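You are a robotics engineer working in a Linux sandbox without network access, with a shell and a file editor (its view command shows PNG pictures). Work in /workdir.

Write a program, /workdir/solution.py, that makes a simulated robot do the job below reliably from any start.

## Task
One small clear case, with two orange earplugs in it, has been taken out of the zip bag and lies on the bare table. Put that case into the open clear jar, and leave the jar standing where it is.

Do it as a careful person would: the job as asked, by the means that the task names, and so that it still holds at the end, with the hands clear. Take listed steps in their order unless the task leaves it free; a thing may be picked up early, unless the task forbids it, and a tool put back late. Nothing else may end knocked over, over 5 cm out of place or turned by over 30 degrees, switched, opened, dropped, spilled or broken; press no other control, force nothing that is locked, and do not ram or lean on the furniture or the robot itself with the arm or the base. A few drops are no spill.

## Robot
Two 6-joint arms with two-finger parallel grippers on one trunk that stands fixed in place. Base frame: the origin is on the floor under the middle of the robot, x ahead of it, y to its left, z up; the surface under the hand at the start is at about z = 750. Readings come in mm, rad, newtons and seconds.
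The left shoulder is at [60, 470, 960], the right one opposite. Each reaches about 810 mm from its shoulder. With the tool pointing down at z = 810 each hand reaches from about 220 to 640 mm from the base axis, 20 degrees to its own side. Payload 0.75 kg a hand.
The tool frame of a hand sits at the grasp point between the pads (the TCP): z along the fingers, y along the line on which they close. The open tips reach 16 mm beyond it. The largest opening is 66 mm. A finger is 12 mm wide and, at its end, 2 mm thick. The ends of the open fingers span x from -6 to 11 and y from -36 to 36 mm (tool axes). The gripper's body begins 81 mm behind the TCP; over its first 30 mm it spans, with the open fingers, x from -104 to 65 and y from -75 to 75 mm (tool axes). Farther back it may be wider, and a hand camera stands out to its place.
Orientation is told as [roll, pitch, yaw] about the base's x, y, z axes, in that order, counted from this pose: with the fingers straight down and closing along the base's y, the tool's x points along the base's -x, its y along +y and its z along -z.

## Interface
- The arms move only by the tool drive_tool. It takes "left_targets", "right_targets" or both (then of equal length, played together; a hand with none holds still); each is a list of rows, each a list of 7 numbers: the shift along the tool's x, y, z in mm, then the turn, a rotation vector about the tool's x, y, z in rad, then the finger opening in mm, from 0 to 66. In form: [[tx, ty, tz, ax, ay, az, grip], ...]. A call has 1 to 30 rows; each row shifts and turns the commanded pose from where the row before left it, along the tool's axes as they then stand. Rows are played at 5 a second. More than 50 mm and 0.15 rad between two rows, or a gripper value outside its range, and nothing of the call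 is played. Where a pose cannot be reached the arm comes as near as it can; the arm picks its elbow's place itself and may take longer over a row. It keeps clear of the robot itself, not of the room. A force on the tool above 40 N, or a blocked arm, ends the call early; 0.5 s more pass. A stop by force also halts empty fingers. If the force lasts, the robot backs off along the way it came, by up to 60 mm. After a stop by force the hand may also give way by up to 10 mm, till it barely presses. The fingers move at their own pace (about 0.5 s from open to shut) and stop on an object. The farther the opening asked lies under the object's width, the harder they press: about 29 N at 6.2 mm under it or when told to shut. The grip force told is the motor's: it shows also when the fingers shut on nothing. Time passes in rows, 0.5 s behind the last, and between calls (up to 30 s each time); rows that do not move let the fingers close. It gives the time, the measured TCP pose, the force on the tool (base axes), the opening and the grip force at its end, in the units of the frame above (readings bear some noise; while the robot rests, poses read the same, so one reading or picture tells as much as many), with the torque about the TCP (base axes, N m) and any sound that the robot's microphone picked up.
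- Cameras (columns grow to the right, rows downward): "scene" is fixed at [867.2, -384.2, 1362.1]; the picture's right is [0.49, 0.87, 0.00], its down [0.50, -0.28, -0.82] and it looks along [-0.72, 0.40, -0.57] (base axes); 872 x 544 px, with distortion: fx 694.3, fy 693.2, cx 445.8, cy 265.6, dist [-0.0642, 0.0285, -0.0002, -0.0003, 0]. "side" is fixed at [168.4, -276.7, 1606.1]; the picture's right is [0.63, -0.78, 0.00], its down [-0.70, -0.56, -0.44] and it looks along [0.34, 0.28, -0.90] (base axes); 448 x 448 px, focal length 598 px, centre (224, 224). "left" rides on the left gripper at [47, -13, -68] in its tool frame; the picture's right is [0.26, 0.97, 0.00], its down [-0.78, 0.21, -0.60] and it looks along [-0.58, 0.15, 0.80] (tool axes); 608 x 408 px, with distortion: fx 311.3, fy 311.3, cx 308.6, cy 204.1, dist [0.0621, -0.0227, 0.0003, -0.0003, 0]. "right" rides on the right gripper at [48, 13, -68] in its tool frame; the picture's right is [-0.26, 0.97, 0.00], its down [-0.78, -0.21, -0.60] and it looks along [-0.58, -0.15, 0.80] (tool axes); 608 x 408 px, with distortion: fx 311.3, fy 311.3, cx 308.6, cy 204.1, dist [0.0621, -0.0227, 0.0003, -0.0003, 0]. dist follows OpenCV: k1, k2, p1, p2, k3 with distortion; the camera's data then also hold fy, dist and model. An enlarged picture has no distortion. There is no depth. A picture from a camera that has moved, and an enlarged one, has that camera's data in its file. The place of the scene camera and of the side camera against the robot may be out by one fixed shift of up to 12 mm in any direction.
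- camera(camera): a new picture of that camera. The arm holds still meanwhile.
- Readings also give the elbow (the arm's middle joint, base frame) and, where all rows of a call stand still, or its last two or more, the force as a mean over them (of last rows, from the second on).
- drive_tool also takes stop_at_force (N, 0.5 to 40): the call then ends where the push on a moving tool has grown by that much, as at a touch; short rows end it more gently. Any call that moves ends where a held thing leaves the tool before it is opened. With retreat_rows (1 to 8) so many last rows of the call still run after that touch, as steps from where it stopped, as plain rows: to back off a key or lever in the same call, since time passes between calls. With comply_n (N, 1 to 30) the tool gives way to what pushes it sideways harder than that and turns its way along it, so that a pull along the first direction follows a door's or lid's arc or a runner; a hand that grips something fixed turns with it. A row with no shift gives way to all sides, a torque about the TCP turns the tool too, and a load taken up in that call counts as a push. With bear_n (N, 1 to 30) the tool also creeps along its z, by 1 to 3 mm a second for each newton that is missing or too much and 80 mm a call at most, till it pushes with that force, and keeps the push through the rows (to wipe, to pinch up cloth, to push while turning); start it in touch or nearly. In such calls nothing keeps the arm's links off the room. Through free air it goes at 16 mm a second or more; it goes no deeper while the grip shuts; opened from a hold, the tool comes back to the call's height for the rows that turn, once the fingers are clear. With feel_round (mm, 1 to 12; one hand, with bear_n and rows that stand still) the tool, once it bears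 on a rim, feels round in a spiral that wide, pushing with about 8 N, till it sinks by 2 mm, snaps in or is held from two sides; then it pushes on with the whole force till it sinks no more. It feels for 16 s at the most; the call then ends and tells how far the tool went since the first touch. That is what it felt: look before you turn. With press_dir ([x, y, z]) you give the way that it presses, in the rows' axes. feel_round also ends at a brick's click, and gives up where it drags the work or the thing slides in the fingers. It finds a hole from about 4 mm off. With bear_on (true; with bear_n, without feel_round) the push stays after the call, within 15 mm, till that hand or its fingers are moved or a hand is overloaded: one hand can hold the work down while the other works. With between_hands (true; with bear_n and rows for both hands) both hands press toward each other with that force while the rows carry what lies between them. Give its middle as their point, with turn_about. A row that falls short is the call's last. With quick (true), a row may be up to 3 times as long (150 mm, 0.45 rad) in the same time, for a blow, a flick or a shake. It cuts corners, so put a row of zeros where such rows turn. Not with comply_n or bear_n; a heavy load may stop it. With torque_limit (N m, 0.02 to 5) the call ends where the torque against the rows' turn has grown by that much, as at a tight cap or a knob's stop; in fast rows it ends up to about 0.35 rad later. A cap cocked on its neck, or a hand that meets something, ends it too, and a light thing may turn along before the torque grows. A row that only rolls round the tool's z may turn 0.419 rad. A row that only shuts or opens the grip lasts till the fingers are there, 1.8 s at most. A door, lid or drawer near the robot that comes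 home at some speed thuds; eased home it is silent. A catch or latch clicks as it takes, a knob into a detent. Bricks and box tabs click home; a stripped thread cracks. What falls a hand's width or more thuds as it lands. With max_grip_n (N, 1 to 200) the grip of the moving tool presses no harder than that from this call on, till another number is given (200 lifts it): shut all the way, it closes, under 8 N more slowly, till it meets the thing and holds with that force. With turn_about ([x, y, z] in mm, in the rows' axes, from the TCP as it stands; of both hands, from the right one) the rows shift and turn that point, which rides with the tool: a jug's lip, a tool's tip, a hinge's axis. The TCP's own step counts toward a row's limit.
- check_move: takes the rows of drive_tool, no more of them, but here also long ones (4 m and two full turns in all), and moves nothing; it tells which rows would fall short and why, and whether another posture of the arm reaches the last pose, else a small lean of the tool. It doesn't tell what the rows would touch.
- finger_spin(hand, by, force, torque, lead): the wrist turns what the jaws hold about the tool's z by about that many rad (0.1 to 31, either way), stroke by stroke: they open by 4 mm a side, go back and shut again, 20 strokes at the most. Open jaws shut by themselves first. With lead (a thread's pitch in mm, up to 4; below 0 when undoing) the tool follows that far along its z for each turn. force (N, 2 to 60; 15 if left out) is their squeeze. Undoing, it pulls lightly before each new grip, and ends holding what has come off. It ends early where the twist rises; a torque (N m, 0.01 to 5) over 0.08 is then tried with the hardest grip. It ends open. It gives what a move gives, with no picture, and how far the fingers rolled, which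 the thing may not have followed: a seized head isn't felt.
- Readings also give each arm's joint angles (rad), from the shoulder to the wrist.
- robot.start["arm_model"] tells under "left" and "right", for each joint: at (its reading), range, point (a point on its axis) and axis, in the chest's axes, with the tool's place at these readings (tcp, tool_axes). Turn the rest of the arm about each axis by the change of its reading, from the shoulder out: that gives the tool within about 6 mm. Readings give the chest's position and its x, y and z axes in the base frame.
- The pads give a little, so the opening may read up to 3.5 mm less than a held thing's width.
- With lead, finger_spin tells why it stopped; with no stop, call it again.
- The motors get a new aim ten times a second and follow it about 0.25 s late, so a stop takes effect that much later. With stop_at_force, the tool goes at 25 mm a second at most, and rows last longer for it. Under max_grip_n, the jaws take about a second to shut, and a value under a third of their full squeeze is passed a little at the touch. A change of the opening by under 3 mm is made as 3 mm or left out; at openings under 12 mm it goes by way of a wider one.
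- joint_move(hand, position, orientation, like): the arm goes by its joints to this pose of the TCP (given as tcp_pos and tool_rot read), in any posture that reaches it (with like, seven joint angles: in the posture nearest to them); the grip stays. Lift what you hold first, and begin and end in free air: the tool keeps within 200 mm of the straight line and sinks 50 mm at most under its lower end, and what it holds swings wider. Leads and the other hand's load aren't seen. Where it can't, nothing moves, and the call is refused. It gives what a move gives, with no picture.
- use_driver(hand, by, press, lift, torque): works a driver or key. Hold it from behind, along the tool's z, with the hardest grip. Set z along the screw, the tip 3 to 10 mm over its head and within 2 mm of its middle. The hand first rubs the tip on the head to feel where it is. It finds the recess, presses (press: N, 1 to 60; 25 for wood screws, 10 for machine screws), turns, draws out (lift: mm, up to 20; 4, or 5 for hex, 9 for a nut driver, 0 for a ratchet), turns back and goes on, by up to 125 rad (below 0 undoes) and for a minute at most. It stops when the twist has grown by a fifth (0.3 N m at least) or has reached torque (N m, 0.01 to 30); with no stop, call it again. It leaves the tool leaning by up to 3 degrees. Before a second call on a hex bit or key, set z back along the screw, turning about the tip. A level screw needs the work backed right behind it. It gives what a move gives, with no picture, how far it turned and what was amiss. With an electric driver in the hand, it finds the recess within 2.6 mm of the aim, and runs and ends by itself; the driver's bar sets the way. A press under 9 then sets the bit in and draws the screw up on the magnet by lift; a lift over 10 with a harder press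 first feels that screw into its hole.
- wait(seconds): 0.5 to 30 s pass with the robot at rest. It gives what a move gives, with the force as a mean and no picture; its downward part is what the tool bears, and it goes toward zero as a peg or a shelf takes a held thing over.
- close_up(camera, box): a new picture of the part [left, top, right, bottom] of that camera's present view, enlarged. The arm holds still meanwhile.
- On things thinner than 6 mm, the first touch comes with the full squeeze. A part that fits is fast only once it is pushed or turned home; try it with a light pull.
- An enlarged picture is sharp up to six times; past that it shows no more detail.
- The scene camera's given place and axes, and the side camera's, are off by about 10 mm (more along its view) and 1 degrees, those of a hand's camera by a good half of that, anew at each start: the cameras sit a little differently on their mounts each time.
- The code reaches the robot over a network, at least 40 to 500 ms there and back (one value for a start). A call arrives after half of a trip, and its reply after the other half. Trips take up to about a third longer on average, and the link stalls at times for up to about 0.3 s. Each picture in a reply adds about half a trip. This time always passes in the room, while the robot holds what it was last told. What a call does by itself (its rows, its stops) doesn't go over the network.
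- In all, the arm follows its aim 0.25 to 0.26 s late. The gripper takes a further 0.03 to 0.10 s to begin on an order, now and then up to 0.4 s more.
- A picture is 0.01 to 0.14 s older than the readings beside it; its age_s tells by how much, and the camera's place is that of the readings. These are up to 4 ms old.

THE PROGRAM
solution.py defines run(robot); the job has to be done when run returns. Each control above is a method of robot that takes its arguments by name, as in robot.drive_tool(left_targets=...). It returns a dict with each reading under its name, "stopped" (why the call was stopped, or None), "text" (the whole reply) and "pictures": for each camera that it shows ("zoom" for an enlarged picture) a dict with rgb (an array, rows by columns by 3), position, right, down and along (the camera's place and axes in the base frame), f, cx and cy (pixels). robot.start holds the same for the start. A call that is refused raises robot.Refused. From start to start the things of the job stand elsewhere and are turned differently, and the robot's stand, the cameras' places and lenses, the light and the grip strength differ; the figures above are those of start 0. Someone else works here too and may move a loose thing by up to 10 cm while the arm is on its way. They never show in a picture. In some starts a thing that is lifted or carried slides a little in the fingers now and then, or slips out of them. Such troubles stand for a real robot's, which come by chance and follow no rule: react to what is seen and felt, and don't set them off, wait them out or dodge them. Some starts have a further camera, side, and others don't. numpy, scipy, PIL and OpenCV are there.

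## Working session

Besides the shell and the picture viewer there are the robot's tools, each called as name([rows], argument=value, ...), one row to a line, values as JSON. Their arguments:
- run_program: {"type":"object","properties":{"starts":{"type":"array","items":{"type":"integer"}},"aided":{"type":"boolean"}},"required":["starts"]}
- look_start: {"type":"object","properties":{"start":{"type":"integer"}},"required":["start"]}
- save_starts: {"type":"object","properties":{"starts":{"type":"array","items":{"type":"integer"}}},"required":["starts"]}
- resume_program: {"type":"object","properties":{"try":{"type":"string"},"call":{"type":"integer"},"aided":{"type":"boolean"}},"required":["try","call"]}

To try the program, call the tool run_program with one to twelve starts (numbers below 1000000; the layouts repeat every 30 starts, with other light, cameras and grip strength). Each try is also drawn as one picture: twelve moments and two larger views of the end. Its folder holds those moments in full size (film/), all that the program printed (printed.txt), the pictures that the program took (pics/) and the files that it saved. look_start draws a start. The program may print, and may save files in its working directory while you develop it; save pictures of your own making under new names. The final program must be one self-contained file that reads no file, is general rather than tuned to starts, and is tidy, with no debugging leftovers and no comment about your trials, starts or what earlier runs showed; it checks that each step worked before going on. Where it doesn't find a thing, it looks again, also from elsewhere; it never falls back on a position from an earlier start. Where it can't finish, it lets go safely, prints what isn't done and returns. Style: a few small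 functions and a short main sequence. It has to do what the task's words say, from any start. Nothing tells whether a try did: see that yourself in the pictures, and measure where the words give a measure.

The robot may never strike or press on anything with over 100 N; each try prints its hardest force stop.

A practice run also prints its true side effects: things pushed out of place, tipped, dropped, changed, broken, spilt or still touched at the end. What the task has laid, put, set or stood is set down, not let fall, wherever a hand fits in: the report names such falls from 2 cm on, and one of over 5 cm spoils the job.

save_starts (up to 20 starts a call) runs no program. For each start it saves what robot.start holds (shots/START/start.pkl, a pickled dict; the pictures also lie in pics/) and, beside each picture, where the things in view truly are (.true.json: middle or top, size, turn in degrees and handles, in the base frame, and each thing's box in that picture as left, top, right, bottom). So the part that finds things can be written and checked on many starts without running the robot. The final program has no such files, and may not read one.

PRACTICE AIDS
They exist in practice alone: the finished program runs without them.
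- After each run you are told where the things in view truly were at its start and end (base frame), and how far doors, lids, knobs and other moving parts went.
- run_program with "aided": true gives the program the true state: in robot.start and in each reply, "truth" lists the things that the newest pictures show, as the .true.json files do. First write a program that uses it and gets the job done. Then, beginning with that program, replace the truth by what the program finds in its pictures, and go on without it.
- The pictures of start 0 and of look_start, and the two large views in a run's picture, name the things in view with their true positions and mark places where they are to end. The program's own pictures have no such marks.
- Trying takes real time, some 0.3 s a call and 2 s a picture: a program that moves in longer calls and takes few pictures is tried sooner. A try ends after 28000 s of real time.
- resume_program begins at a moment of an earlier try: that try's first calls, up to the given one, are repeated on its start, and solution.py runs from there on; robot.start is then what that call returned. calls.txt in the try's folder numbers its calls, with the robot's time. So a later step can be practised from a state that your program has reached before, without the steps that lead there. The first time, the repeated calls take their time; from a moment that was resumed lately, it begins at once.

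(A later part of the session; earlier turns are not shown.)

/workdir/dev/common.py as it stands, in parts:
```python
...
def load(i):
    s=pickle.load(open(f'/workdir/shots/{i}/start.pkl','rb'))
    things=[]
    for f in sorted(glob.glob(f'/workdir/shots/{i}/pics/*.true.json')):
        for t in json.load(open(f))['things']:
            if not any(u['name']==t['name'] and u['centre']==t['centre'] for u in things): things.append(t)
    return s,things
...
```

View /workdir/dev/last024.png

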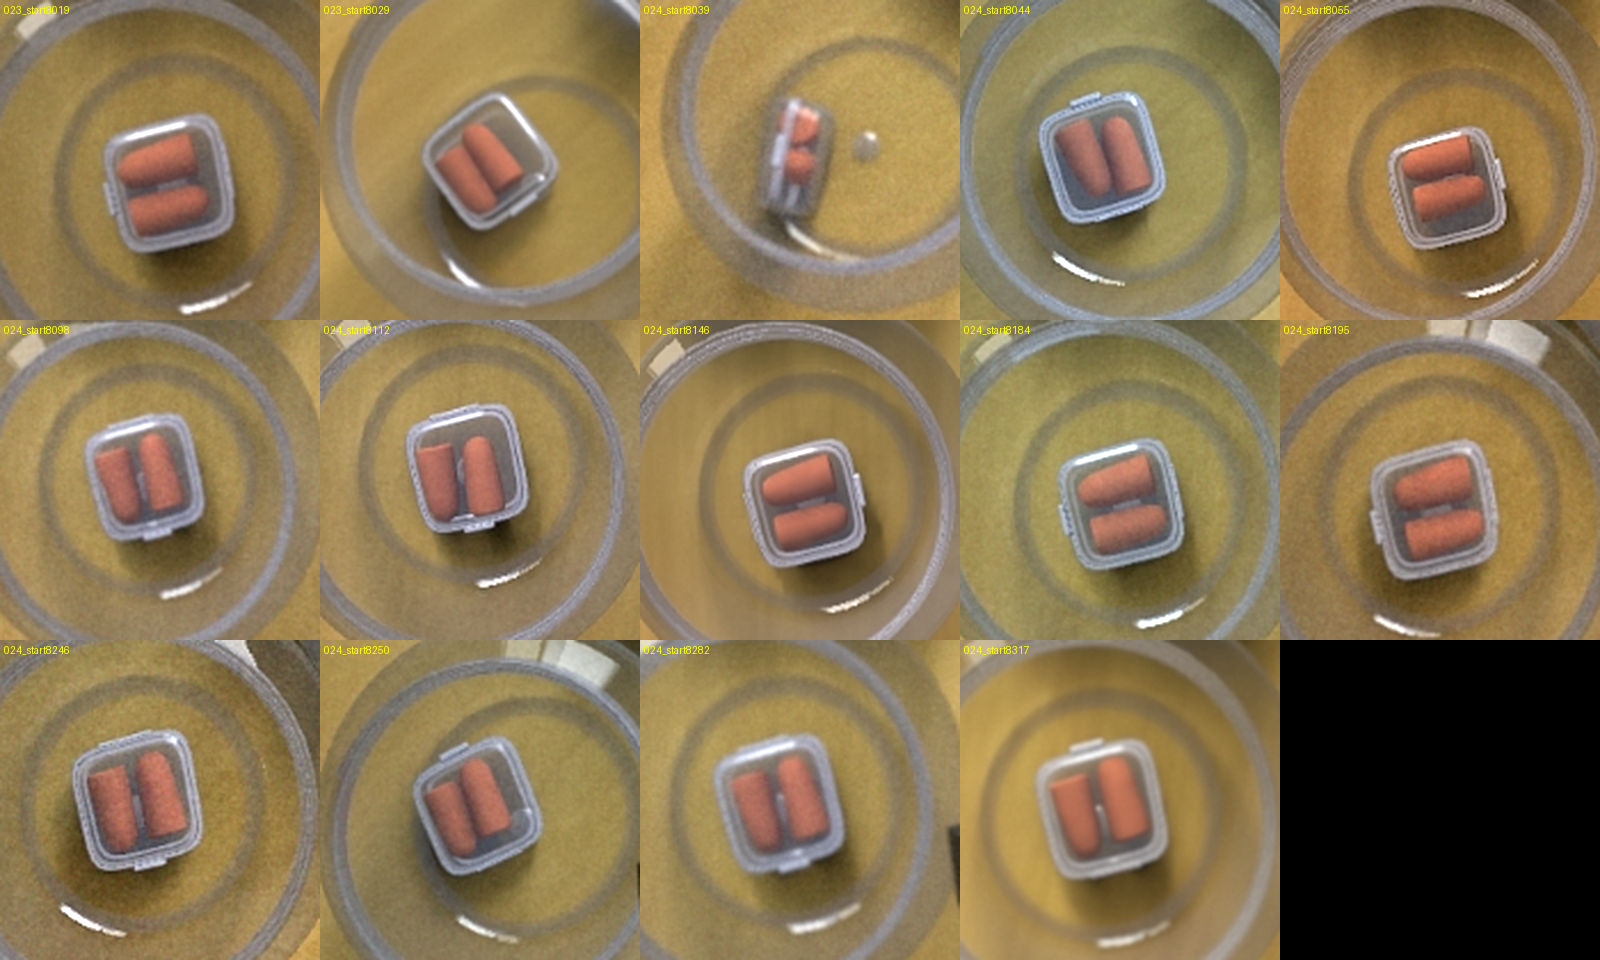

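```bash
cd /workdir/dev && python - <<'EOF'
from PIL import Image, ImageDraw
import json, numpy as np
rows=[]
for d in ['024_start8039','023_start8029']:
    import glob
    ps = sorted(glob.glob(f'/workdir/runs/{d}/pics/*_right.png'))
    rows.append([ps[3]]+ps[-4:-1] if False else ps[-5:-1])
    for p in ps:
        j=json.load(open(p[:-4]+'.json'))
        print(d,p[-13:], {k:np.round(j[k],2).tolist() for k in j if k in('position','along')})
M=Image.new('RGB',(456*4,306*2))
for r,ps in enumerate(rows):
    for c,p in enumerate(ps):
        t=Image.open(p).convert('RGB').resize((456,306))
        t=Image.fromarray(np.clip(np.array(t)*1.5,0,255).astype(np.uint8))
        ImageDraw.Draw(t).text((4,4),p[-32:],fill=(255,255,0))
        M.paste(t,(456*c,306*r))
M.save('m8039.png')
EOF
```

```text
024_start8039 000_right.png {'position': [291.7, -232.6, 1168.4], 'along': [0.57, -0.16, -0.81]}
024_start8039 008_right.png {'position': [580.3, -213.6, 1001.6], 'along': [-0.1, -0.16, -0.98]}
024_start8039 013_right.png {'position': [569.4, -181.2, 924.8], 'along': [-0.1, -0.14, -0.98]}
024_start8039 017_right.png {'position': [555.3, -162.0, 878.9], 'along': [-0.11, -0.15, -0.98]}
024_start8039 025_right.png {'position': [651.6, -179.5, 982.6], 'along': [-0.09, 0.19, -0.98]}
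024_start8039 031_right.png {'position': [633.7, -122.5, 972.4], 'along': [-0.06, 0.2, -0.98]}
024_start8039 040_right.png {'position': [605.4, -75.0, 968.4], 'along': [-0.07, 0.19, -0.98]}
024_start8039 045_right.png {'position': [605.6, -74.2, 947.3], 'along': [-0.06, 0.2, -0.98]}
024_start8039 051_right.png {'position': [598.8, -84.5, 994.4], 'along': [-0.09, 0.18, -0.98]}
023_start8029 000_right.png {'position': [238.5, -196.5, 1193.4], 'along': [0.57, -0.16, -0.81]}
023_start8029 008_right.png {'position': [527.2, -263.1, 999.6], 'along': [-0.18, -0.06, -0.98]}
023_start8029 013_right.png {'position': [532.4, -231.8, 919.9], 'along': [-0.18, -0.04, -0.98]}
023_start8029 017_right.png {'position': [537.6, -211.1, 881.3], 'along': [-0.18, -0.04, -0.98]}
023_start8029 025_right.png {'position': [648.7, -179.3, 995.0], 'along': [-0.06, 0.21, -0.98]}
023_start8029 033_right.png {'position': [630.3, -123.1, 969.7], 'along': [-0.05, 0.22, -0.97]}
023_start8029 045_right.png {'position': [604.2, -76.9, 966.1], 'along': [-0.05, 0.22, -0.97]}
023_start8029 050_right.png {'position': [604.2, -77.0, 943.3], 'along': [-0.05, 0.22, -0.97]}
023_start8029 056_right.png {'position': [596.7, -86.7, 989.0], 'along': [-0.09, 0.2, -0.98]}
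```

View /workdir/dev/m8039.png

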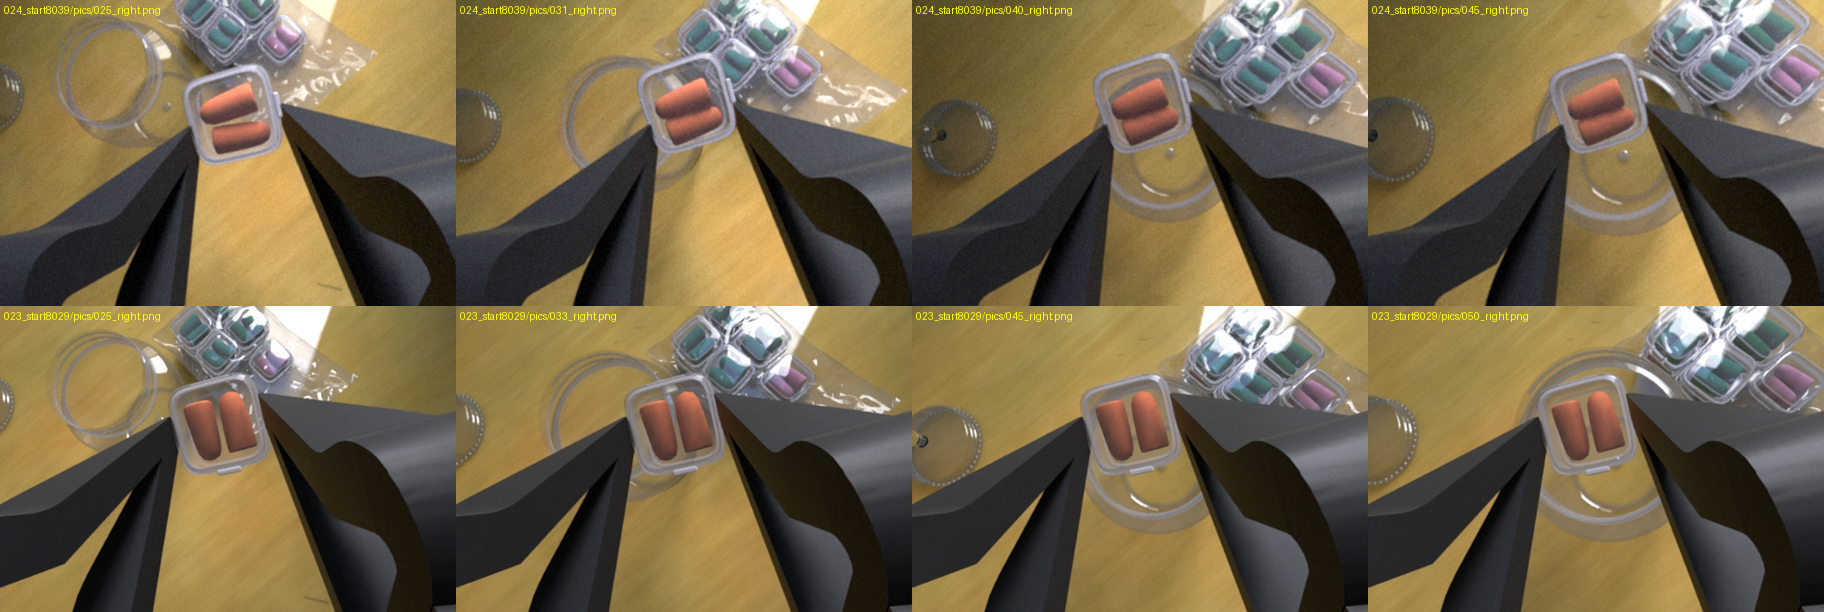

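run_program(starts=[300001,330003,360006,390008,420010,450011,480013,510014,540017,570018,600020,630021])

```text
start 300001: the program ran to its end; ended at 77 s after 41 calls; force stops 0; side effects: none; picture: runs/025_start300001/film.png
truly, at the start (base frame, mm): earplug case middle [421.0, -247.0, 755.0], turned -156.0 degrees; knobbed jar middle [505.0, -48.0, 800.0], turned -160.0 degrees; jar lid middle [350.0, 110.0, 772.0], turned 180.0 degrees; case lid middle [421.0, -247.0, 765.0], turned to -0.0 degrees (shut 0.0, open 170.0); earplug middle [415.0, -251.0, 757.0], turned -63.0 degrees; earplug middle [427.0, -244.0, 757.0], turned 117.0 degrees; case lid middle [594.0, -13.0, 784.0], turned to -0.0 degrees (shut 0.0, open 170.0); earplug middle [593.0, -6.0, 775.0], turned -177.0 degrees; earplug middle [595.0, -20.0, 775.0], turned 3.0 degrees; case lid middle [596.0, -50.0, 784.0], turned to -0.0 degrees (shut 0.0, open 170.0); earplug middle [589.0, -52.0, 775.0], turned -80.0 degrees; earplug case middle [594.0, -13.0, 773.0], turned -90.0 degrees; earplug middle [586.0, -11.0, 758.0], turned -81.0 degrees; case lid middle [594.0, -9.0, 766.0], turned to -0.0 degrees (shut 0.0, open 170.0); earplug case middle [596.0, -50.0, 773.0], turned -172.0 degrees; earplug middle [602.0, -49.0, 775.0], turned 101.0 degrees
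truly, at the end (base frame, mm): earplug case middle [506.0, -45.0, 757.0], turned 152.0 degrees; knobbed jar middle [505.0, -48.0, 800.0], turned -160.0 degrees; case lid middle [453.0, 342.0, 769.0], turned to -0.0 degrees (shut 0.0, open 170.0); case lid middle [454.0, 422.0, 769.0], turned to -0.0 degrees (shut 0.0, open 170.0); spare case middle [453.0, 342.0, 759.0], turned -96.0 degrees; spare case middle [454.0, 422.0, 759.0], turned -83.0 degrees; sorting tray middle [480.0, 380.0, 761.0], turned -88.0 degrees; case lid middle [507.0, 418.0, 769.0], turned to -0.0 degrees (shut 0.0, open 170.0); case lid middle [505.0, 335.0, 769.0], turned to -0.0 degrees (shut 0.0, open 170.0); spare case middle [507.0, 418.0, 759.0], turned -92.0 degrees; spare case middle [505.0, 335.0, 759.0], turned -87.0 degrees; jar lid middle [350.0, 110.0, 772.0], turned 180.0 degrees
truly, parts that move: case lid turns from 0 (shut) to 170 (open) degrees: -0 at the start, -0 to -0 on the way, -0 at the end; case lid turns from 0 (shut) to 170 (open) degrees: -0 at the start, -0 to -0 on the way, -0 at the end; case lid turns from 0 (shut) to 170 (open) degrees: -0 at the start, -0 to -0 on the way, -0 at the end; case lid turns from 0 (shut) to 170 (open) degrees: -0 at the start, -0 to -0 on the way, -0 at the end; case lid turns from 0 (shut) to 170 (open) degrees: -0 at the start, -0 to -0 on the way, -0 at the end; case lid turns from 0 (shut) to 170 (open) degrees: -0 at the start, -0 to -0 on the way, -0 at the end; case lid turns from 0 (shut) to 170 (open) degrees: -0 at the start, -0 to -0 on the way, -0 at the end; case lid turns from 0 (shut) to 170 (open) degrees: -0 at the start, -0 to -0 on the way, -0 at the end
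The case is in the jar.

start 330003: the program ran to its end; ended at 78 s after 41 calls; force stops 0; side effects: none; picture: runs/025_start330003/film.png
truly, at the start (base frame, mm): earplug case middle [459.0, -280.0, 755.0], turned -18.0 degrees; knobbed jar middle [505.0, -98.0, 800.0], turned -160.0 degrees; jar lid middle [350.0, 60.0, 772.0], turned 180.0 degrees; case lid middle [459.0, -280.0, 765.0], turned to -0.0 degrees (shut 0.0, open 170.0); earplug middle [452.0, -279.0, 757.0], turned -105.0 degrees; earplug middle [466.0, -282.0, 757.0], turned 75.0 degrees; case lid middle [594.0, -63.0, 784.0], turned to -0.0 degrees (shut 0.0, open 170.0); earplug middle [593.0, -56.0, 775.0], turned -177.0 degrees; earplug middle [595.0, -70.0, 775.0], turned 3.0 degrees; earplug case middle [594.0, -63.0, 773.0], turned -90.0 degrees; case lid middle [453.0, 292.0, 769.0], turned to -0.0 degrees (shut 0.0, open 170.0); case lid middle [594.0, -59.0, 766.0], turned to -0.0 degrees (shut 0.0, open 170.0); earplug middle [586.0, -61.0, 758.0], turned -81.0 degrees; case lid middle [596.0, -100.0, 784.0], turned to -0.0 degrees (shut 0.0, open 170.0); earplug middle [589.0, -102.0, 775.0], turned -80.0 degrees; spare case middle [453.0, 292.0, 759.0], turned -96.0 degrees
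truly, at the end (base frame, mm): earplug case middle [505.0, -96.0, 757.0], turned -30.0 degrees; knobbed jar middle [505.0, -98.0, 800.0], turned -160.0 degrees; case lid middle [454.0, 372.0, 769.0], turned to -0.0 degrees (shut 0.0, open 170.0); case lid middle [453.0, 292.0, 769.0], turned to -0.0 degrees (shut 0.0, open 170.0); spare case middle [454.0, 372.0, 759.0], turned -83.0 degrees; spare case middle [453.0, 292.0, 759.0], turned -96.0 degrees; sorting tray middle [480.0, 330.0, 761.0], turned -88.0 degrees; case lid middle [505.0, 285.0, 769.0], turned to -0.0 degrees (shut 0.0, open 170.0); spare case middle [505.0, 285.0, 759.0], turned -87.0 degrees; spare zip bag middle [477.0, 603.0, 751.0]
truly, parts that move: case lid turns from 0 (shut) to 170 (open) degrees: -0 at the start, -0 to -0 on the way, -0 at the end; case lid turns from 0 (shut) to 170 (open) degrees: -0 at the start, -0 to -0 on the way, -0 at the end; case lid turns from 0 (shut) to 170 (open) degrees: -0 at the start, -0 to -0 on the way, -0 at the end; case lid turns from 0 (shut) to 170 (open) degrees: -0 at the start, -0 to -0 on the way, -0 at the end; case lid turns from 0 (shut) to 170 (open) degrees: -0 at the start, -0 to -0 on the way, -0 at the end; case lid turns from 0 (shut) to 170 (open) degrees: -0 at the start, -0 to -0 on the way, -0 at the end; case lid turns from 0 (shut) to 170 (open) degrees: -0 at the start, -0 to -0 on the way, -0 at the end; case lid turns from 0 (shut) to 170 (open) degrees: -0 at the start, -0 to -0 on the way, -0 at the end
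The case is in the jar.

start 360006: the program ran to its end; ended at 86 s after 39 calls; force stops 0; side effects: none; picture: runs/025_start360006/film.png
truly, at the start (base frame, mm): earplug case middle [385.0, -249.0, 755.0], turned 34.0 degrees; knobbed jar middle [505.0, -48.0, 800.0], turned -160.0 degrees; jar lid middle [350.0, 110.0, 772.0], turned 180.0 degrees; case lid middle [385.0, -249.0, 765.0], turned to -0.0 degrees (shut 0.0, open 170.0); earplug middle [390.0, -245.0, 757.0], turned 127.0 degrees; earplug middle [380.0, -254.0, 757.0], turned -53.0 degrees; case lid middle [594.0, -13.0, 784.0], turned to -0.0 degrees (shut 0.0, open 170.0); case lid middle [596.0, -50.0, 784.0], turned to -0.0 degrees (shut 0.0, open 170.0); earplug middle [589.0, -52.0, 775.0], turned -80.0 degrees; earplug middle [595.0, -20.0, 775.0], turned 3.0 degrees; earplug middle [593.0, -6.0, 775.0], turned -177.0 degrees; earplug case middle [594.0, -13.0, 773.0], turned -90.0 degrees; earplug middle [586.0, -11.0, 758.0], turned -81.0 degrees; case lid middle [594.0, -9.0, 766.0], turned to -0.0 degrees (shut 0.0, open 170.0); earplug case middle [596.0, -50.0, 773.0], turned -172.0 degrees; earplug middle [602.0, -49.0, 775.0], turned 101.0 degrees
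truly, at the end (base frame, mm): earplug case middle [505.0, -47.0, 757.0], turned 108.0 degrees; knobbed jar middle [505.0, -48.0, 800.0], turned -160.0 degrees; sorting tray middle [480.0, 380.0, 761.0], turned -88.0 degrees; jar lid middle [350.0, 110.0, 772.0], turned 180.0 degrees
truly, parts that move: case lid turns from 0 (shut) to 170 (open) degrees: -0 at the start, -0 to -0 on the way, -0 at the end; case lid turns from 0 (shut) to 170 (open) degrees: -0 at the start, -0 to -0 on the way, -0 at the end; case lid turns from 0 (shut) to 170 (open) degrees: -0 at the start, -0 to -0 on the way, -0 at the end; case lid turns from 0 (shut) to 170 (open) degrees: -0 at the start, -0 to -0 on the way, -0 at the end; case lid turns from 0 (shut) to 170 (open) degrees: -0 at the start, -0 to -0 on the way, -0 at the end; case lid turns from 0 (shut) to 170 (open) degrees: -0 at the start, -0 to -0 on the way, -0 at the end; case lid turns from 0 (shut) to 170 (open) degrees: -0 at the start, -0 to -0 on the way, -0 at the end; case lid turns from 0 (shut) to 170 (open) degrees: -0 at the start, -0 to -0 on the way, -0 at the end
The case is in the jar.

start 390008: the program ran to its end; ended at 76 s after 41 calls; force stops 0; side effects: none; picture: runs/025_start390008/film.png
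truly, at the start (base frame, mm): earplug case middle [456.0, -276.0, 755.0], turned 166.0 degrees; knobbed jar middle [505.0, -98.0, 800.0], turned -160.0 degrees; jar lid middle [350.0, 60.0, 772.0], turned 180.0 degrees; case lid middle [456.0, -276.0, 765.0], turned to -0.0 degrees (shut 0.0, open 170.0); earplug middle [449.0, -275.0, 757.0], turned -101.0 degrees; earplug middle [463.0, -277.0, 757.0], turned 80.0 degrees; case lid middle [594.0, -63.0, 784.0], turned to -0.0 degrees (shut 0.0, open 170.0); earplug middle [593.0, -56.0, 775.0], turned -177.0 degrees; earplug middle [595.0, -70.0, 775.0], turned 3.0 degrees; case lid middle [596.0, -100.0, 784.0], turned to -0.0 degrees (shut 0.0, open 170.0); earplug middle [589.0, -102.0, 775.0], turned -80.0 degrees; earplug case middle [594.0, -63.0, 773.0], turned -90.0 degrees; earplug middle [586.0, -61.0, 758.0], turned -81.0 degrees; case lid middle [594.0, -59.0, 766.0], turned to -0.0 degrees (shut 0.0, open 170.0); earplug case middle [596.0, -100.0, 773.0], turned -172.0 degrees; earplug middle [602.0, -99.0, 775.0], turned 101.0 degrees
truly, at the end (base frame, mm): earplug case middle [502.0, -97.0, 757.0], turned 152.0 degrees; knobbed jar middle [505.0, -98.0, 800.0], turned -160.0 degrees; sorting tray middle [480.0, 330.0, 761.0], turned -88.0 degrees
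truly, parts that move: case lid turns from 0 (shut) to 170 (open) degrees: -0 at the start, -0 to -0 on the way, -0 at the end; case lid turns from 0 (shut) to 170 (open) degrees: -0 at the start, -0 to -0 on the way, -0 at the end; case lid turns from 0 (shut) to 170 (open) degrees: -0 at the start, -0 to -0 on the way, -0 at the end; case lid turns from 0 (shut) to 170 (open) degrees: -0 at the start, -0 to -0 on the way, -0 at the end; case lid turns from 0 (shut) to 170 (open) degrees: -0 at the start, -0 to -0 on the way, -0 at the end; case lid turns from 0 (shut) to 170 (open) degrees: -0 at the start, -0 to -0 on the way, -0 at the end; case lid turns from 0 (shut) to 170 (open) degrees: -0 at the start, -0 to -0 on the way, -0 at the end; case lid turns from 0 (shut) to 170 (open) degrees: -0 at the start, -0 to -0 on the way, -0 at the end
The case is in the jar.

start 420010: the program ran to its end; ended at 93 s after 46 calls; force stops 0; side effects: none; picture: runs/025_start420010/film.png
truly, at the start (base frame, mm): earplug case middle [483.0, -236.0, 755.0], turned -81.0 degrees; knobbed jar middle [505.0, -98.0, 800.0], turned -160.0 degrees; jar lid middle [350.0, 60.0, 772.0], turned 180.0 degrees; case lid middle [483.0, -236.0, 765.0], turned to -0.0 degrees (shut 0.0, open 170.0); earplug middle [485.0, -243.0, 757.0], turned 12.0 degrees; earplug middle [481.0, -229.0, 757.0], turned -168.0 degrees; case lid middle [594.0, -63.0, 784.0], turned to -0.0 degrees (shut 0.0, open 170.0); earplug middle [593.0, -56.0, 775.0], turned -177.0 degrees; earplug middle [595.0, -69.0, 775.0], turned 3.0 degrees; earplug case middle [594.0, -63.0, 773.0], turned -90.0 degrees; case lid middle [596.0, -100.0, 784.0], turned to -0.0 degrees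 (shut 0.0, open 170.0); earplug middle [589.0, -102.0, 775.0], turned -79.0 degrees; earplug middle [586.0, -61.0, 758.0], turned -81.0 degrees; case lid middle [594.0, -59.0, 766.0], turned to -0.0 degrees (shut 0.0, open 170.0); earplug case middle [596.0, -100.0, 773.0], turned -172.0 degrees; earplug case middle [594.0, -59.0, 756.0], turned -174.0 degrees
truly, at the end (base frame, mm): earplug case middle [505.0, -97.0, 757.0], turned -120.0 degrees; knobbed jar middle [505.0, -98.0, 800.0], turned -160.0 degrees; case lid middle [454.0, 372.0, 769.0], turned to -0.0 degrees (shut 0.0, open 170.0); spare case middle [454.0, 372.0, 759.0], turned -83.0 degrees; case lid middle [453.0, 292.0, 769.0], turned to -0.0 degrees (shut 0.0, open 170.0); spare case middle [453.0, 292.0, 759.0], turned -96.0 degrees; case lid middle [507.0, 368.0, 769.0], turned to -0.0 degrees (shut 0.0, open 170.0); sorting tray middle [480.0, 330.0, 761.0], turned -88.0 degrees; spare case middle [507.0, 368.0, 759.0], turned -92.0 degrees; case lid middle [505.0, 285.0, 769.0], turned to -0.0 degrees (shut 0.0, open 170.0); spare case middle [505.0, 285.0, 759.0], turned -87.0 degrees; spare zip bag middle [477.0, 603.0, 751.0]
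truly, parts that move: case lid turns from 0 (shut) to 170 (open) degrees: -0 at the start, -0 to -0 on the way, -0 at the end; case lid turns from 0 (shut) to 170 (open) degrees: -0 at the start, -0 to -0 on the way, -0 at the end; case lid turns from 0 (shut) to 170 (open) degrees: -0 at the start, -0 to -0 on the way, -0 at the end; case lid turns from 0 (shut) to 170 (open) degrees: -0 at the start, -0 to -0 on the way, -0 at the end; case lid turns from 0 (shut) to 170 (open) degrees: -0 at the start, -0 to -0 on the way, -0 at the end; case lid turns from 0 (shut) to 170 (open) degrees: -0 at the start, -0 to -0 on the way, -0 at the end; case lid turns from 0 (shut) to 170 (open) degrees: -0 at the start, -0 to -0 on the way, -0 at the end; case lid turns from 0 (shut) to 170 (open) degrees: -0 at the start, -0 to -0 on the way, -0 at the end
The case is in the jar.

start 450011: the program ran to its end; ended at 81 s after 42 calls; force stops 0; side effects: none; picture: runs/025_start450011/film.png
truly, at the start (base frame, mm): earplug case middle [374.0, -79.0, 755.0], turned 109.0 degrees; knobbed jar middle [505.0, -48.0, 800.0], turned -160.0 degrees; case lid middle [374.0, -79.0, 765.0], turned to -0.0 degrees (shut 0.0, open 170.0); earplug middle [377.0, -85.0, 757.0], turned 22.0 degrees; earplug middle [371.0, -73.0, 757.0], turned -159.0 degrees; jar lid middle [350.0, 110.0, 772.0], turned 180.0 degrees; case lid middle [596.0, -50.0, 784.0], turned to -0.0 degrees (shut 0.0, open 170.0); earplug middle [589.0, -52.0, 775.0], turned -79.0 degrees; earplug case middle [596.0, -50.0, 773.0], turned -172.0 degrees; earplug middle [602.0, -48.0, 775.0], turned 101.0 degrees; case lid middle [595.0, -46.0, 766.0], turned to -0.0 degrees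 (shut 0.0, open 170.0); case lid middle [594.0, -13.0, 784.0], turned to -0.0 degrees (shut 0.0, open 170.0); earplug middle [596.0, -53.0, 758.0], turned 3.0 degrees; earplug middle [595.0, -19.0, 775.0], turned 3.0 degrees; zip bag of cases middle [616.0, -66.0, 765.0]; earplug case middle [596.0, -46.0, 755.0], turned -90.0 degrees
truly, at the end (base frame, mm): earplug case middle [507.0, -47.0, 757.0], turned 111.0 degrees; knobbed jar middle [505.0, -48.0, 800.0], turned -160.0 degrees; case lid middle [453.0, 342.0, 769.0], turned to -0.0 degrees (shut 0.0, open 170.0); case lid middle [454.0, 422.0, 769.0], turned to -0.0 degrees (shut 0.0, open 170.0); spare case middle [453.0, 342.0, 759.0], turned -96.0 degrees; spare case middle [454.0, 422.0, 759.0], turned -83.0 degrees; sorting tray middle [480.0, 380.0, 761.0], turned -88.0 degrees; case lid middle [505.0, 335.0, 769.0], turned to -0.0 degrees (shut 0.0, open 170.0); spare case middle [505.0, 335.0, 759.0], turned -87.0 degrees; jar lid middle [350.0, 110.0, 772.0], turned 180.0 degrees
truly, parts that move: case lid turns from 0 (shut) to 170 (open) degrees: -0 at the start, -0 to -0 on the way, -0 at the end; case lid turns from 0 (shut) to 170 (open) degrees: -0 at the start, -0 to -0 on the way, -0 at the end; case lid turns from 0 (shut) to 170 (open) degrees: -0 at the start, -0 to -0 on the way, -0 at the end; case lid turns from 0 (shut) to 170 (open) degrees: -0 at the start, -0 to -0 on the way, -0 at the end; case lid turns from 0 (shut) to 170 (open) degrees: -0 at the start, -0 to -0 on the way, -0 at the end; case lid turns from 0 (shut) to 170 (open) degrees: -0 at the start, -0 to -0 on the way, -0 at the end; case lid turns from 0 (shut) to 170 (open) degrees: -0 at the start, -0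 to -0 on the way, -0 at the end; case lid turns from 0 (shut) to 170 (open) degrees: -0 at the start, -0 to -0 on the way, -0 at the end
The case is in the jar.

start 480013: the program ran to its end; ended at 73 s after 40 calls; force stops 0; side effects: none; picture: runs/025_start480013/film.png
truly, at the start (base frame, mm): earplug case middle [389.0, -194.0, 755.0], turned 19.0 degrees; knobbed jar middle [505.0, -98.0, 800.0], turned -160.0 degrees; jar lid middle [350.0, 60.0, 772.0], turned 180.0 degrees; case lid middle [389.0, -194.0, 765.0], turned to -0.0 degrees (shut 0.0, open 170.0); earplug middle [383.0, -197.0, 757.0], turned -68.0 degrees; earplug middle [395.0, -191.0, 757.0], turned 112.0 degrees; case lid middle [594.0, -63.0, 784.0], turned to -0.0 degrees (shut 0.0, open 170.0); earplug middle [593.0, -56.0, 775.0], turned -177.0 degrees; earplug middle [595.0, -70.0, 775.0], turned 3.0 degrees; earplug case middle [594.0, -63.0, 773.0], turned -90.0 degrees; case lid middle [596.0, -100.0, 784.0], turned to -0.0 degrees (shut 0.0, open 170.0); earplug middle [589.0, -102.0, 775.0], turned -80.0 degrees; earplug middle [586.0, -61.0, 758.0], turned -81.0 degrees; case lid middle [594.0, -59.0, 766.0], turned to -0.0 degrees (shut 0.0, open 170.0); earplug case middle [596.0, -100.0, 773.0], turned -172.0 degrees; earplug case middle [594.0, -60.0, 756.0], turned -174.0 degrees
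truly, at the end (base frame, mm): earplug case middle [504.0, -99.0, 757.0], turned -30.0 degrees; knobbed jar middle [505.0, -98.0, 800.0], turned -160.0 degrees; case lid middle [454.0, 372.0, 769.0], turned to -0.0 degrees (shut 0.0, open 170.0); spare case middle [454.0, 372.0, 759.0], turned -83.0 degrees; case lid middle [453.0, 292.0, 769.0], turned to -0.0 degrees (shut 0.0, open 170.0); spare case middle [453.0, 292.0, 759.0], turned -96.0 degrees; case lid middle [507.0, 368.0, 769.0], turned to -0.0 degrees (shut 0.0, open 170.0); sorting tray middle [480.0, 330.0, 761.0], turned -88.0 degrees; spare case middle [507.0, 368.0, 759.0], turned -92.0 degrees; case lid middle [505.0, 285.0, 769.0], turned to -0.0 degrees (shut 0.0, open 170.0); spare case middle [505.0, 285.0, 759.0], turned -87.0 degrees; spare zip bag middle [477.0, 603.0, 751.0]
truly, parts that move: case lid turns from 0 (shut) to 170 (open) degrees: -0 at the start, -0 to -0 on the way, -0 at the end; case lid turns from 0 (shut) to 170 (open) degrees: -0 at the start, -0 to -0 on the way, -0 at the end; case lid turns from 0 (shut) to 170 (open) degrees: -0 at the start, -0 to -0 on the way, -0 at the end; case lid turns from 0 (shut) to 170 (open) degrees: -0 at the start, -0 to -0 on the way, -0 at the end; case lid turns from 0 (shut) to 170 (open) degrees: -0 at the start, -0 to -0 on the way, -0 at the end; case lid turns from 0 (shut) to 170 (open) degrees: -0 at the start, -0 to -0 on the way, -0 at the end; case lid turns from 0 (shut) to 170 (open) degrees: -0 at the start, -0 to -0 on the way, -0 at the end; case lid turns from 0 (shut) to 170 (open) degrees: -0 at the start, -0 to -0 on the way, -0 at the end
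The case is in the jar.

start 510014: the program ran to its end; ended at 84 s after 42 calls; force stops 0; side effects: none; picture: runs/025_start510014/film.png
truly, at the start (base frame, mm): earplug case middle [379.0, -105.0, 755.0], turned -12.0 degrees; knobbed jar middle [505.0, -48.0, 800.0], turned -160.0 degrees; jar lid middle [350.0, 110.0, 772.0], turned 180.0 degrees; case lid middle [379.0, -105.0, 765.0], turned to -0.0 degrees (shut 0.0, open 170.0); earplug middle [386.0, -106.0, 757.0], turned 81.0 degrees; earplug middle [372.0, -105.0, 757.0], turned -99.0 degrees; case lid middle [594.0, -13.0, 784.0], turned to -0.0 degrees (shut 0.0, open 170.0); earplug middle [593.0, -6.0, 775.0], turned -177.0 degrees; earplug middle [595.0, -20.0, 775.0], turned 3.0 degrees; earplug case middle [594.0, -13.0, 773.0], turned -90.0 degrees; case lid middle [596.0, -50.0, 784.0], turned to -0.0 degrees (shut 0.0, open 170.0); earplug middle [589.0, -52.0, 775.0], turned -80.0 degrees; case lid middle [594.0, -9.0, 766.0], turned to -0.0 degrees (shut 0.0, open 170.0); earplug middle [586.0, -11.0, 758.0], turned -81.0 degrees; earplug case middle [596.0, -50.0, 773.0], turned -172.0 degrees; earplug middle [602.0, -49.0, 775.0], turned 101.0 degrees
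truly, at the end (base frame, mm): earplug case middle [506.0, -50.0, 757.0], turned -25.0 degrees; knobbed jar middle [505.0, -48.0, 800.0], turned -160.0 degrees; case lid middle [453.0, 342.0, 769.0], turned to -0.0 degrees (shut 0.0, open 170.0); case lid middle [454.0, 422.0, 769.0], turned to -0.0 degrees (shut 0.0, open 170.0); spare case middle [453.0, 342.0, 759.0], turned -96.0 degrees; spare case middle [454.0, 422.0, 759.0], turned -83.0 degrees; sorting tray middle [480.0, 380.0, 761.0], turned -88.0 degrees; case lid middle [505.0, 335.0, 769.0], turned to -0.0 degrees (shut 0.0, open 170.0); case lid middle [507.0, 418.0, 769.0], turned to -0.0 degrees (shut 0.0, open 170.0); spare case middle [505.0, 335.0, 759.0], turned -87.0 degrees; spare case middle [507.0, 418.0, 759.0], turned -92.0 degrees; jar lid middle [350.0, 110.0, 772.0], turned 180.0 degrees
truly, parts that move: case lid turns from 0 (shut) to 170 (open) degrees: -0 at the start, -0 to -0 on the way, -0 at the end; case lid turns from 0 (shut) to 170 (open) degrees: -0 at the start, -0 to -0 on the way, -0 at the end; case lid turns from 0 (shut) to 170 (open) degrees: -0 at the start, -0 to -0 on the way, -0 at the end; case lid turns from 0 (shut) to 170 (open) degrees: -0 at the start, -0 to -0 on the way, -0 at the end; case lid turns from 0 (shut) to 170 (open) degrees: -0 at the start, -0 to -0 on the way, -0 at the end; case lid turns from 0 (shut) to 170 (open) degrees: -0 at the start, -0 to -0 on the way, -0 at the end; case lid turns from 0 (shut) to 170 (open) degrees: -0 at the start, -0 to -0 on the way, -0 at the end; case lid turns from 0 (shut) to 170 (open) degrees: -0 at the start, -0 to -0 on the way, -0 at the end
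The case is in the jar.

start 540017: the program ran to its end; ended at 87 s after 40 calls; force stops 0; side effects: none; picture: runs/025_start540017/film.png
truly, at the start (base frame, mm): earplug case middle [404.0, -195.0, 755.0], turned 60.0 degrees; knobbed jar middle [505.0, -98.0, 800.0], turned -160.0 degrees; jar lid middle [350.0, 60.0, 772.0], turned 180.0 degrees; case lid middle [404.0, -195.0, 765.0], turned to -0.0 degrees (shut 0.0, open 170.0); earplug middle [401.0, -201.0, 757.0], turned -27.0 degrees; earplug middle [407.0, -189.0, 757.0], turned 153.0 degrees; case lid middle [453.0, 292.0, 769.0], turned to -0.0 degrees (shut 0.0, open 170.0); case lid middle [594.0, -63.0, 784.0], turned to -0.0 degrees (shut 0.0, open 170.0)
truly, at the end (base frame, mm): earplug case middle [506.0, -98.0, 757.0], turned 107.0 degrees; knobbed jar middle [505.0, -98.0, 800.0], turned -160.0 degrees; case lid middle [454.0, 372.0, 769.0], turned to -0.0 degrees (shut 0.0, open 170.0); case lid middle [453.0, 292.0, 769.0], turned to -0.0 degrees (shut 0.0, open 170.0); spare case middle [454.0, 372.0, 759.0], turned -83.0 degrees; spare case middle [453.0, 292.0, 759.0], turned -96.0 degrees; case lid middle [507.0, 368.0, 769.0], turned to -0.0 degrees (shut 0.0, open 170.0); sorting tray middle [480.0, 330.0, 761.0], turned -88.0 degrees; spare case middle [507.0, 368.0, 759.0], turned -92.0 degrees; case lid middle [505.0, 285.0, 769.0], turned to -0.0 degrees (shut 0.0, open 170.0); spare case middle [505.0, 285.0, 759.0], turned -87.0 degrees; spare zip bag middle [477.0, 603.0, 751.0]
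truly, parts that move: case lid turns from 0 (shut) to 170 (open) degrees: -0 at the start, -0 to -0 on the way, -0 at the end; case lid turns from 0 (shut) to 170 (open) degrees: -0 at the start, -0 to -0 on the way, -0 at the end; case lid turns from 0 (shut) to 170 (open) degrees: -0 at the start, -0 to -0 on the way, -0 at the end; case lid turns from 0 (shut) to 170 (open) degrees: -0 at the start, -0 to -0 on the way, -0 at the end; case lid turns from 0 (shut) to 170 (open) degrees: -0 at the start, -0 to -0 on the way, -0 at the end; case lid turns from 0 (shut) to 170 (open) degrees: -0 at the start, -0 to -0 on the way, -0 at the end; case lid turns from 0 (shut) to 170 (open) degrees: -0 at the start, -0 to -0 on the way, -0 at the end; case lid turns from 0 (shut) to 170 (open) degrees: -0 at the start, -0 to -0 on the way, -0 at the end
The case is in the jar.

start 570018: the program ran to its end; ended at 80 s after 41 calls; force stops 0; side effects: none; picture: runs/025_start570018/film.png
truly, at the start (base frame, mm): earplug case middle [458.0, -232.0, 755.0], turned -125.0 degrees; knobbed jar middle [505.0, -48.0, 800.0], turned -160.0 degrees; jar lid middle [350.0, 110.0, 772.0], turned 180.0 degrees; case lid middle [458.0, -232.0, 765.0], turned to -0.0 degrees (shut 0.0, open 170.0); earplug middle [455.0, -238.0, 757.0], turned -32.0 degrees; case lid middle [594.0, -13.0, 784.0], turned to -0.0 degrees (shut 0.0, open 170.0); earplug middle [593.0, -6.0, 775.0], turned -177.0 degrees; earplug middle [461.0, -226.0, 757.0], turned 148.0 degrees; earplug middle [595.0, -20.0, 775.0], turned 3.0 degrees; earplug case middle [594.0, -13.0, 773.0], turned -90.0 degrees; case lid middle [596.0, -50.0, 784.0], turned to -0.0 degrees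 (shut 0.0, open 170.0); earplug middle [589.0, -52.0, 775.0], turned -80.0 degrees; case lid middle [594.0, -9.0, 766.0], turned to -0.0 degrees (shut 0.0, open 170.0); earplug middle [586.0, -11.0, 758.0], turned -81.0 degrees; earplug case middle [596.0, -50.0, 773.0], turned -172.0 degrees; earplug middle [602.0, -49.0, 775.0], turned 101.0 degrees
truly, at the end (base frame, mm): earplug case middle [509.0, -48.0, 757.0], turned -63.0 degrees; knobbed jar middle [505.0, -48.0, 800.0], turned -160.0 degrees; case lid middle [454.0, 422.0, 769.0], turned to -0.0 degrees (shut 0.0, open 170.0); case lid middle [453.0, 342.0, 769.0], turned to -0.0 degrees (shut 0.0, open 170.0); spare case middle [454.0, 422.0, 759.0], turned -83.0 degrees; spare case middle [453.0, 342.0, 759.0], turned -96.0 degrees; sorting tray middle [480.0, 380.0, 761.0], turned -88.0 degrees; case lid middle [507.0, 418.0, 769.0], turned to -0.0 degrees (shut 0.0, open 170.0); case lid middle [505.0, 335.0, 769.0], turned to -0.0 degrees (shut 0.0, open 170.0); spare case middle [507.0, 418.0, 759.0], turned -92.0 degrees; spare case middle [505.0, 335.0, 759.0], turned -87.0 degrees; jar lid middle [350.0, 110.0, 772.0], turned 180.0 degrees
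truly, parts that move: case lid turns from 0 (shut) to 170 (open) degrees: -0 at the start, -0 to -0 on the way, -0 at the end; case lid turns from 0 (shut) to 170 (open) degrees: -0 at the start, -0 to -0 on the way, -0 at the end; case lid turns from 0 (shut) to 170 (open) degrees: -0 at the start, -0 to -0 on the way, -0 at the end; case lid turns from 0 (shut) to 170 (open) degrees: -0 at the start, -0 to -0 on the way, -0 at the end; case lid turns from 0 (shut) to 170 (open) degrees: -0 at the start, -0 to -0 on the way, -0 at the end; case lid turns from 0 (shut) to 170 (open) degrees: -0 at the start, -0 to -0 on the way, -0 at the end; case lid turns from 0 (shut) to 170 (open) degrees: -0 at the start, -0 to -0 on the way, -0 at the end; case lid turns from 0 (shut) to 170 (open) degrees: -0 at the start, -0 to -0 on the way, -0 at the end
The case is in the jar.

start 600020: the program ran to its end; ended at 74 s after 39 calls; force stops 0; side effects: none; picture: runs/025_start600020/film.png
truly, at the start (base frame, mm): earplug case middle [383.0, -188.0, 755.0], turned 61.0 degrees; knobbed jar middle [505.0, -48.0, 800.0], turned -160.0 degrees; jar lid middle [350.0, 110.0, 772.0], turned 180.0 degrees; case lid middle [383.0, -188.0, 765.0], turned to -0.0 degrees (shut 0.0, open 170.0); earplug middle [380.0, -194.0, 757.0], turned -26.0 degrees; earplug middle [386.0, -182.0, 757.0], turned 154.0 degrees; case lid middle [594.0, -13.0, 784.0], turned to -0.0 degrees (shut 0.0, open 170.0); earplug middle [593.0, -6.0, 775.0], turned -177.0 degrees; earplug middle [595.0, -19.0, 775.0], turned 3.0 degrees; case lid middle [596.0, -50.0, 784.0], turned to -0.0 degrees (shut 0.0, open 170.0); earplug case middle [594.0, -13.0, 773.0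], turned -90.0 degrees; earplug middle [589.0, -52.0, 775.0], turned -79.0 degrees; case lid middle [594.0, -9.0, 766.0], turned to -0.0 degrees (shut 0.0, open 170.0); earplug middle [586.0, -11.0, 758.0], turned -81.0 degrees; earplug case middle [596.0, -50.0, 773.0], turned -172.0 degrees; earplug middle [602.0, -48.0, 775.0], turned 101.0 degrees
truly, at the end (base frame, mm): earplug case middle [503.0, -48.0, 757.0], turned 108.0 degrees; knobbed jar middle [505.0, -48.0, 800.0], turned -160.0 degrees; case lid middle [454.0, 422.0, 769.0], turned to -0.0 degrees (shut 0.0, open 170.0); case lid middle [453.0, 342.0, 769.0], turned to -0.0 degrees (shut 0.0, open 170.0); spare case middle [454.0, 422.0, 759.0], turned -83.0 degrees; spare case middle [453.0, 342.0, 759.0], turned -96.0 degrees; sorting tray middle [480.0, 380.0, 761.0], turned -88.0 degrees; case lid middle [507.0, 418.0, 769.0], turned to -0.0 degrees (shut 0.0, open 170.0); case lid middle [505.0, 335.0, 769.0], turned to -0.0 degrees (shut 0.0, open 170.0); spare case middle [507.0, 418.0, 759.0], turned -92.0 degrees; spare case middle [505.0, 335.0, 759.0], turned -87.0 degrees; jar lid middle [350.0, 110.0, 772.0], turned 180.0 degrees
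truly, parts that move: case lid turns from 0 (shut) to 170 (open) degrees: -0 at the start, -0 to -0 on the way, -0 at the end; case lid turns from 0 (shut) to 170 (open) degrees: -0 at the start, -0 to -0 on the way, -0 at the end; case lid turns from 0 (shut) to 170 (open) degrees: -0 at the start, -0 to -0 on the way, -0 at the end; case lid turns from 0 (shut) to 170 (open) degrees: -0 at the start, -0 to -0 on the way, -0 at the end; case lid turns from 0 (shut) to 170 (open) degrees: -0 at the start, -0 to -0 on the way, -0 at the end; case lid turns from 0 (shut) to 170 (open) degrees: -0 at the start, -0 to -0 on the way, -0 at the end; case lid turns from 0 (shut) to 170 (open) degrees: -0 at the start, -0 to -0 on the way, -0 at the end; case lid turns from 0 (shut) to 170 (open) degrees: -0 at the start, -0 to -0 on the way, -0 at the end
The case is in the jar.

start 630021: the program ran to its end; ended at 79 s after 41 calls; force stops 0; side effects: none; picture: runs/025_start630021/film.png
truly, at the start (base frame, mm): earplug case middle [434.0, -174.0, 755.0], turned -27.0 degrees; knobbed jar middle [505.0, -48.0, 800.0], turned -160.0 degrees; jar lid middle [350.0, 110.0, 772.0], turned 180.0 degrees; case lid middle [434.0, -174.0, 765.0], turned to -0.0 degrees (shut 0.0, open 170.0); earplug middle [428.0, -172.0, 757.0], turned -114.0 degrees; earplug middle [440.0, -176.0, 757.0], turned 66.0 degrees; case lid middle [594.0, -13.0, 784.0], turned to -0.0 degrees (shut 0.0, open 170.0); earplug middle [593.0, -6.0, 775.0], turned -177.0 degrees; earplug middle [595.0, -20.0, 775.0], turned 3.0 degrees; earplug case middle [594.0, -13.0, 773.0], turned -90.0 degrees; case lid middle [596.0, -50.0, 784.0], turned to -0.0 degrees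 (shut 0.0, open 170.0); earplug middle [589.0, -52.0, 775.0], turned -80.0 degrees; case lid middle [594.0, -9.0, 766.0], turned to -0.0 degrees (shut 0.0, open 170.0); earplug middle [586.0, -11.0, 758.0], turned -81.0 degrees; earplug case middle [596.0, -50.0, 773.0], turned -172.0 degrees; earplug middle [602.0, -49.0, 775.0], turned 101.0 degrees
truly, at the end (base frame, mm): earplug case middle [504.0, -47.0, 757.0], turned -29.0 degrees; knobbed jar middle [505.0, -48.0, 800.0], turned -160.0 degrees; case lid middle [453.0, 342.0, 769.0], turned to -0.0 degrees (shut 0.0, open 170.0); case lid middle [454.0, 422.0, 769.0], turned to -0.0 degrees (shut 0.0, open 170.0); spare case middle [453.0, 342.0, 759.0], turned -96.0 degrees; spare case middle [454.0, 422.0, 759.0], turned -83.0 degrees; sorting tray middle [480.0, 380.0, 761.0], turned -88.0 degrees; case lid middle [507.0, 418.0, 769.0], turned to -0.0 degrees (shut 0.0, open 170.0); case lid middle [505.0, 335.0, 769.0], turned to -0.0 degrees (shut 0.0, open 170.0); spare case middle [507.0, 418.0, 759.0], turned -92.0 degrees; spare case middle [505.0, 335.0, 759.0], turned -87.0 degrees; jar lid middle [350.0, 110.0, 772.0], turned 180.0 degrees
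truly, parts that move: case lid turns from 0 (shut) to 170 (open) degrees: -0 at the start, -0 to -0 on the way, -0 at the end; case lid turns from 0 (shut) to 170 (open) degrees: -0 at the start, -0 to -0 on the way, -0 at the end; case lid turns from 0 (shut) to 170 (open) degrees: -0 at the start, -0 to -0 on the way, -0 at the end; case lid turns from 0 (shut) to 170 (open) degrees: -0 at the start, -0 to -0 on the way, -0 at the end; case lid turns from 0 (shut) to 170 (open) degrees: -0 at the start, -0 to -0 on the way, -0 at the end; case lid turns from 0 (shut) to 170 (open) degrees: -0 at the start, -0 to -0 on the way, -0 at the end; case lid turns from 0 (shut) to 170 (open) degrees: -0 at the start, -0 to -0 on the way, -0 at the end; case lid turns from 0 (shut) to 170 (open) degrees: -0 at the start, -0 to -0 on the way, -0 at the end
The case is in the jar.
```

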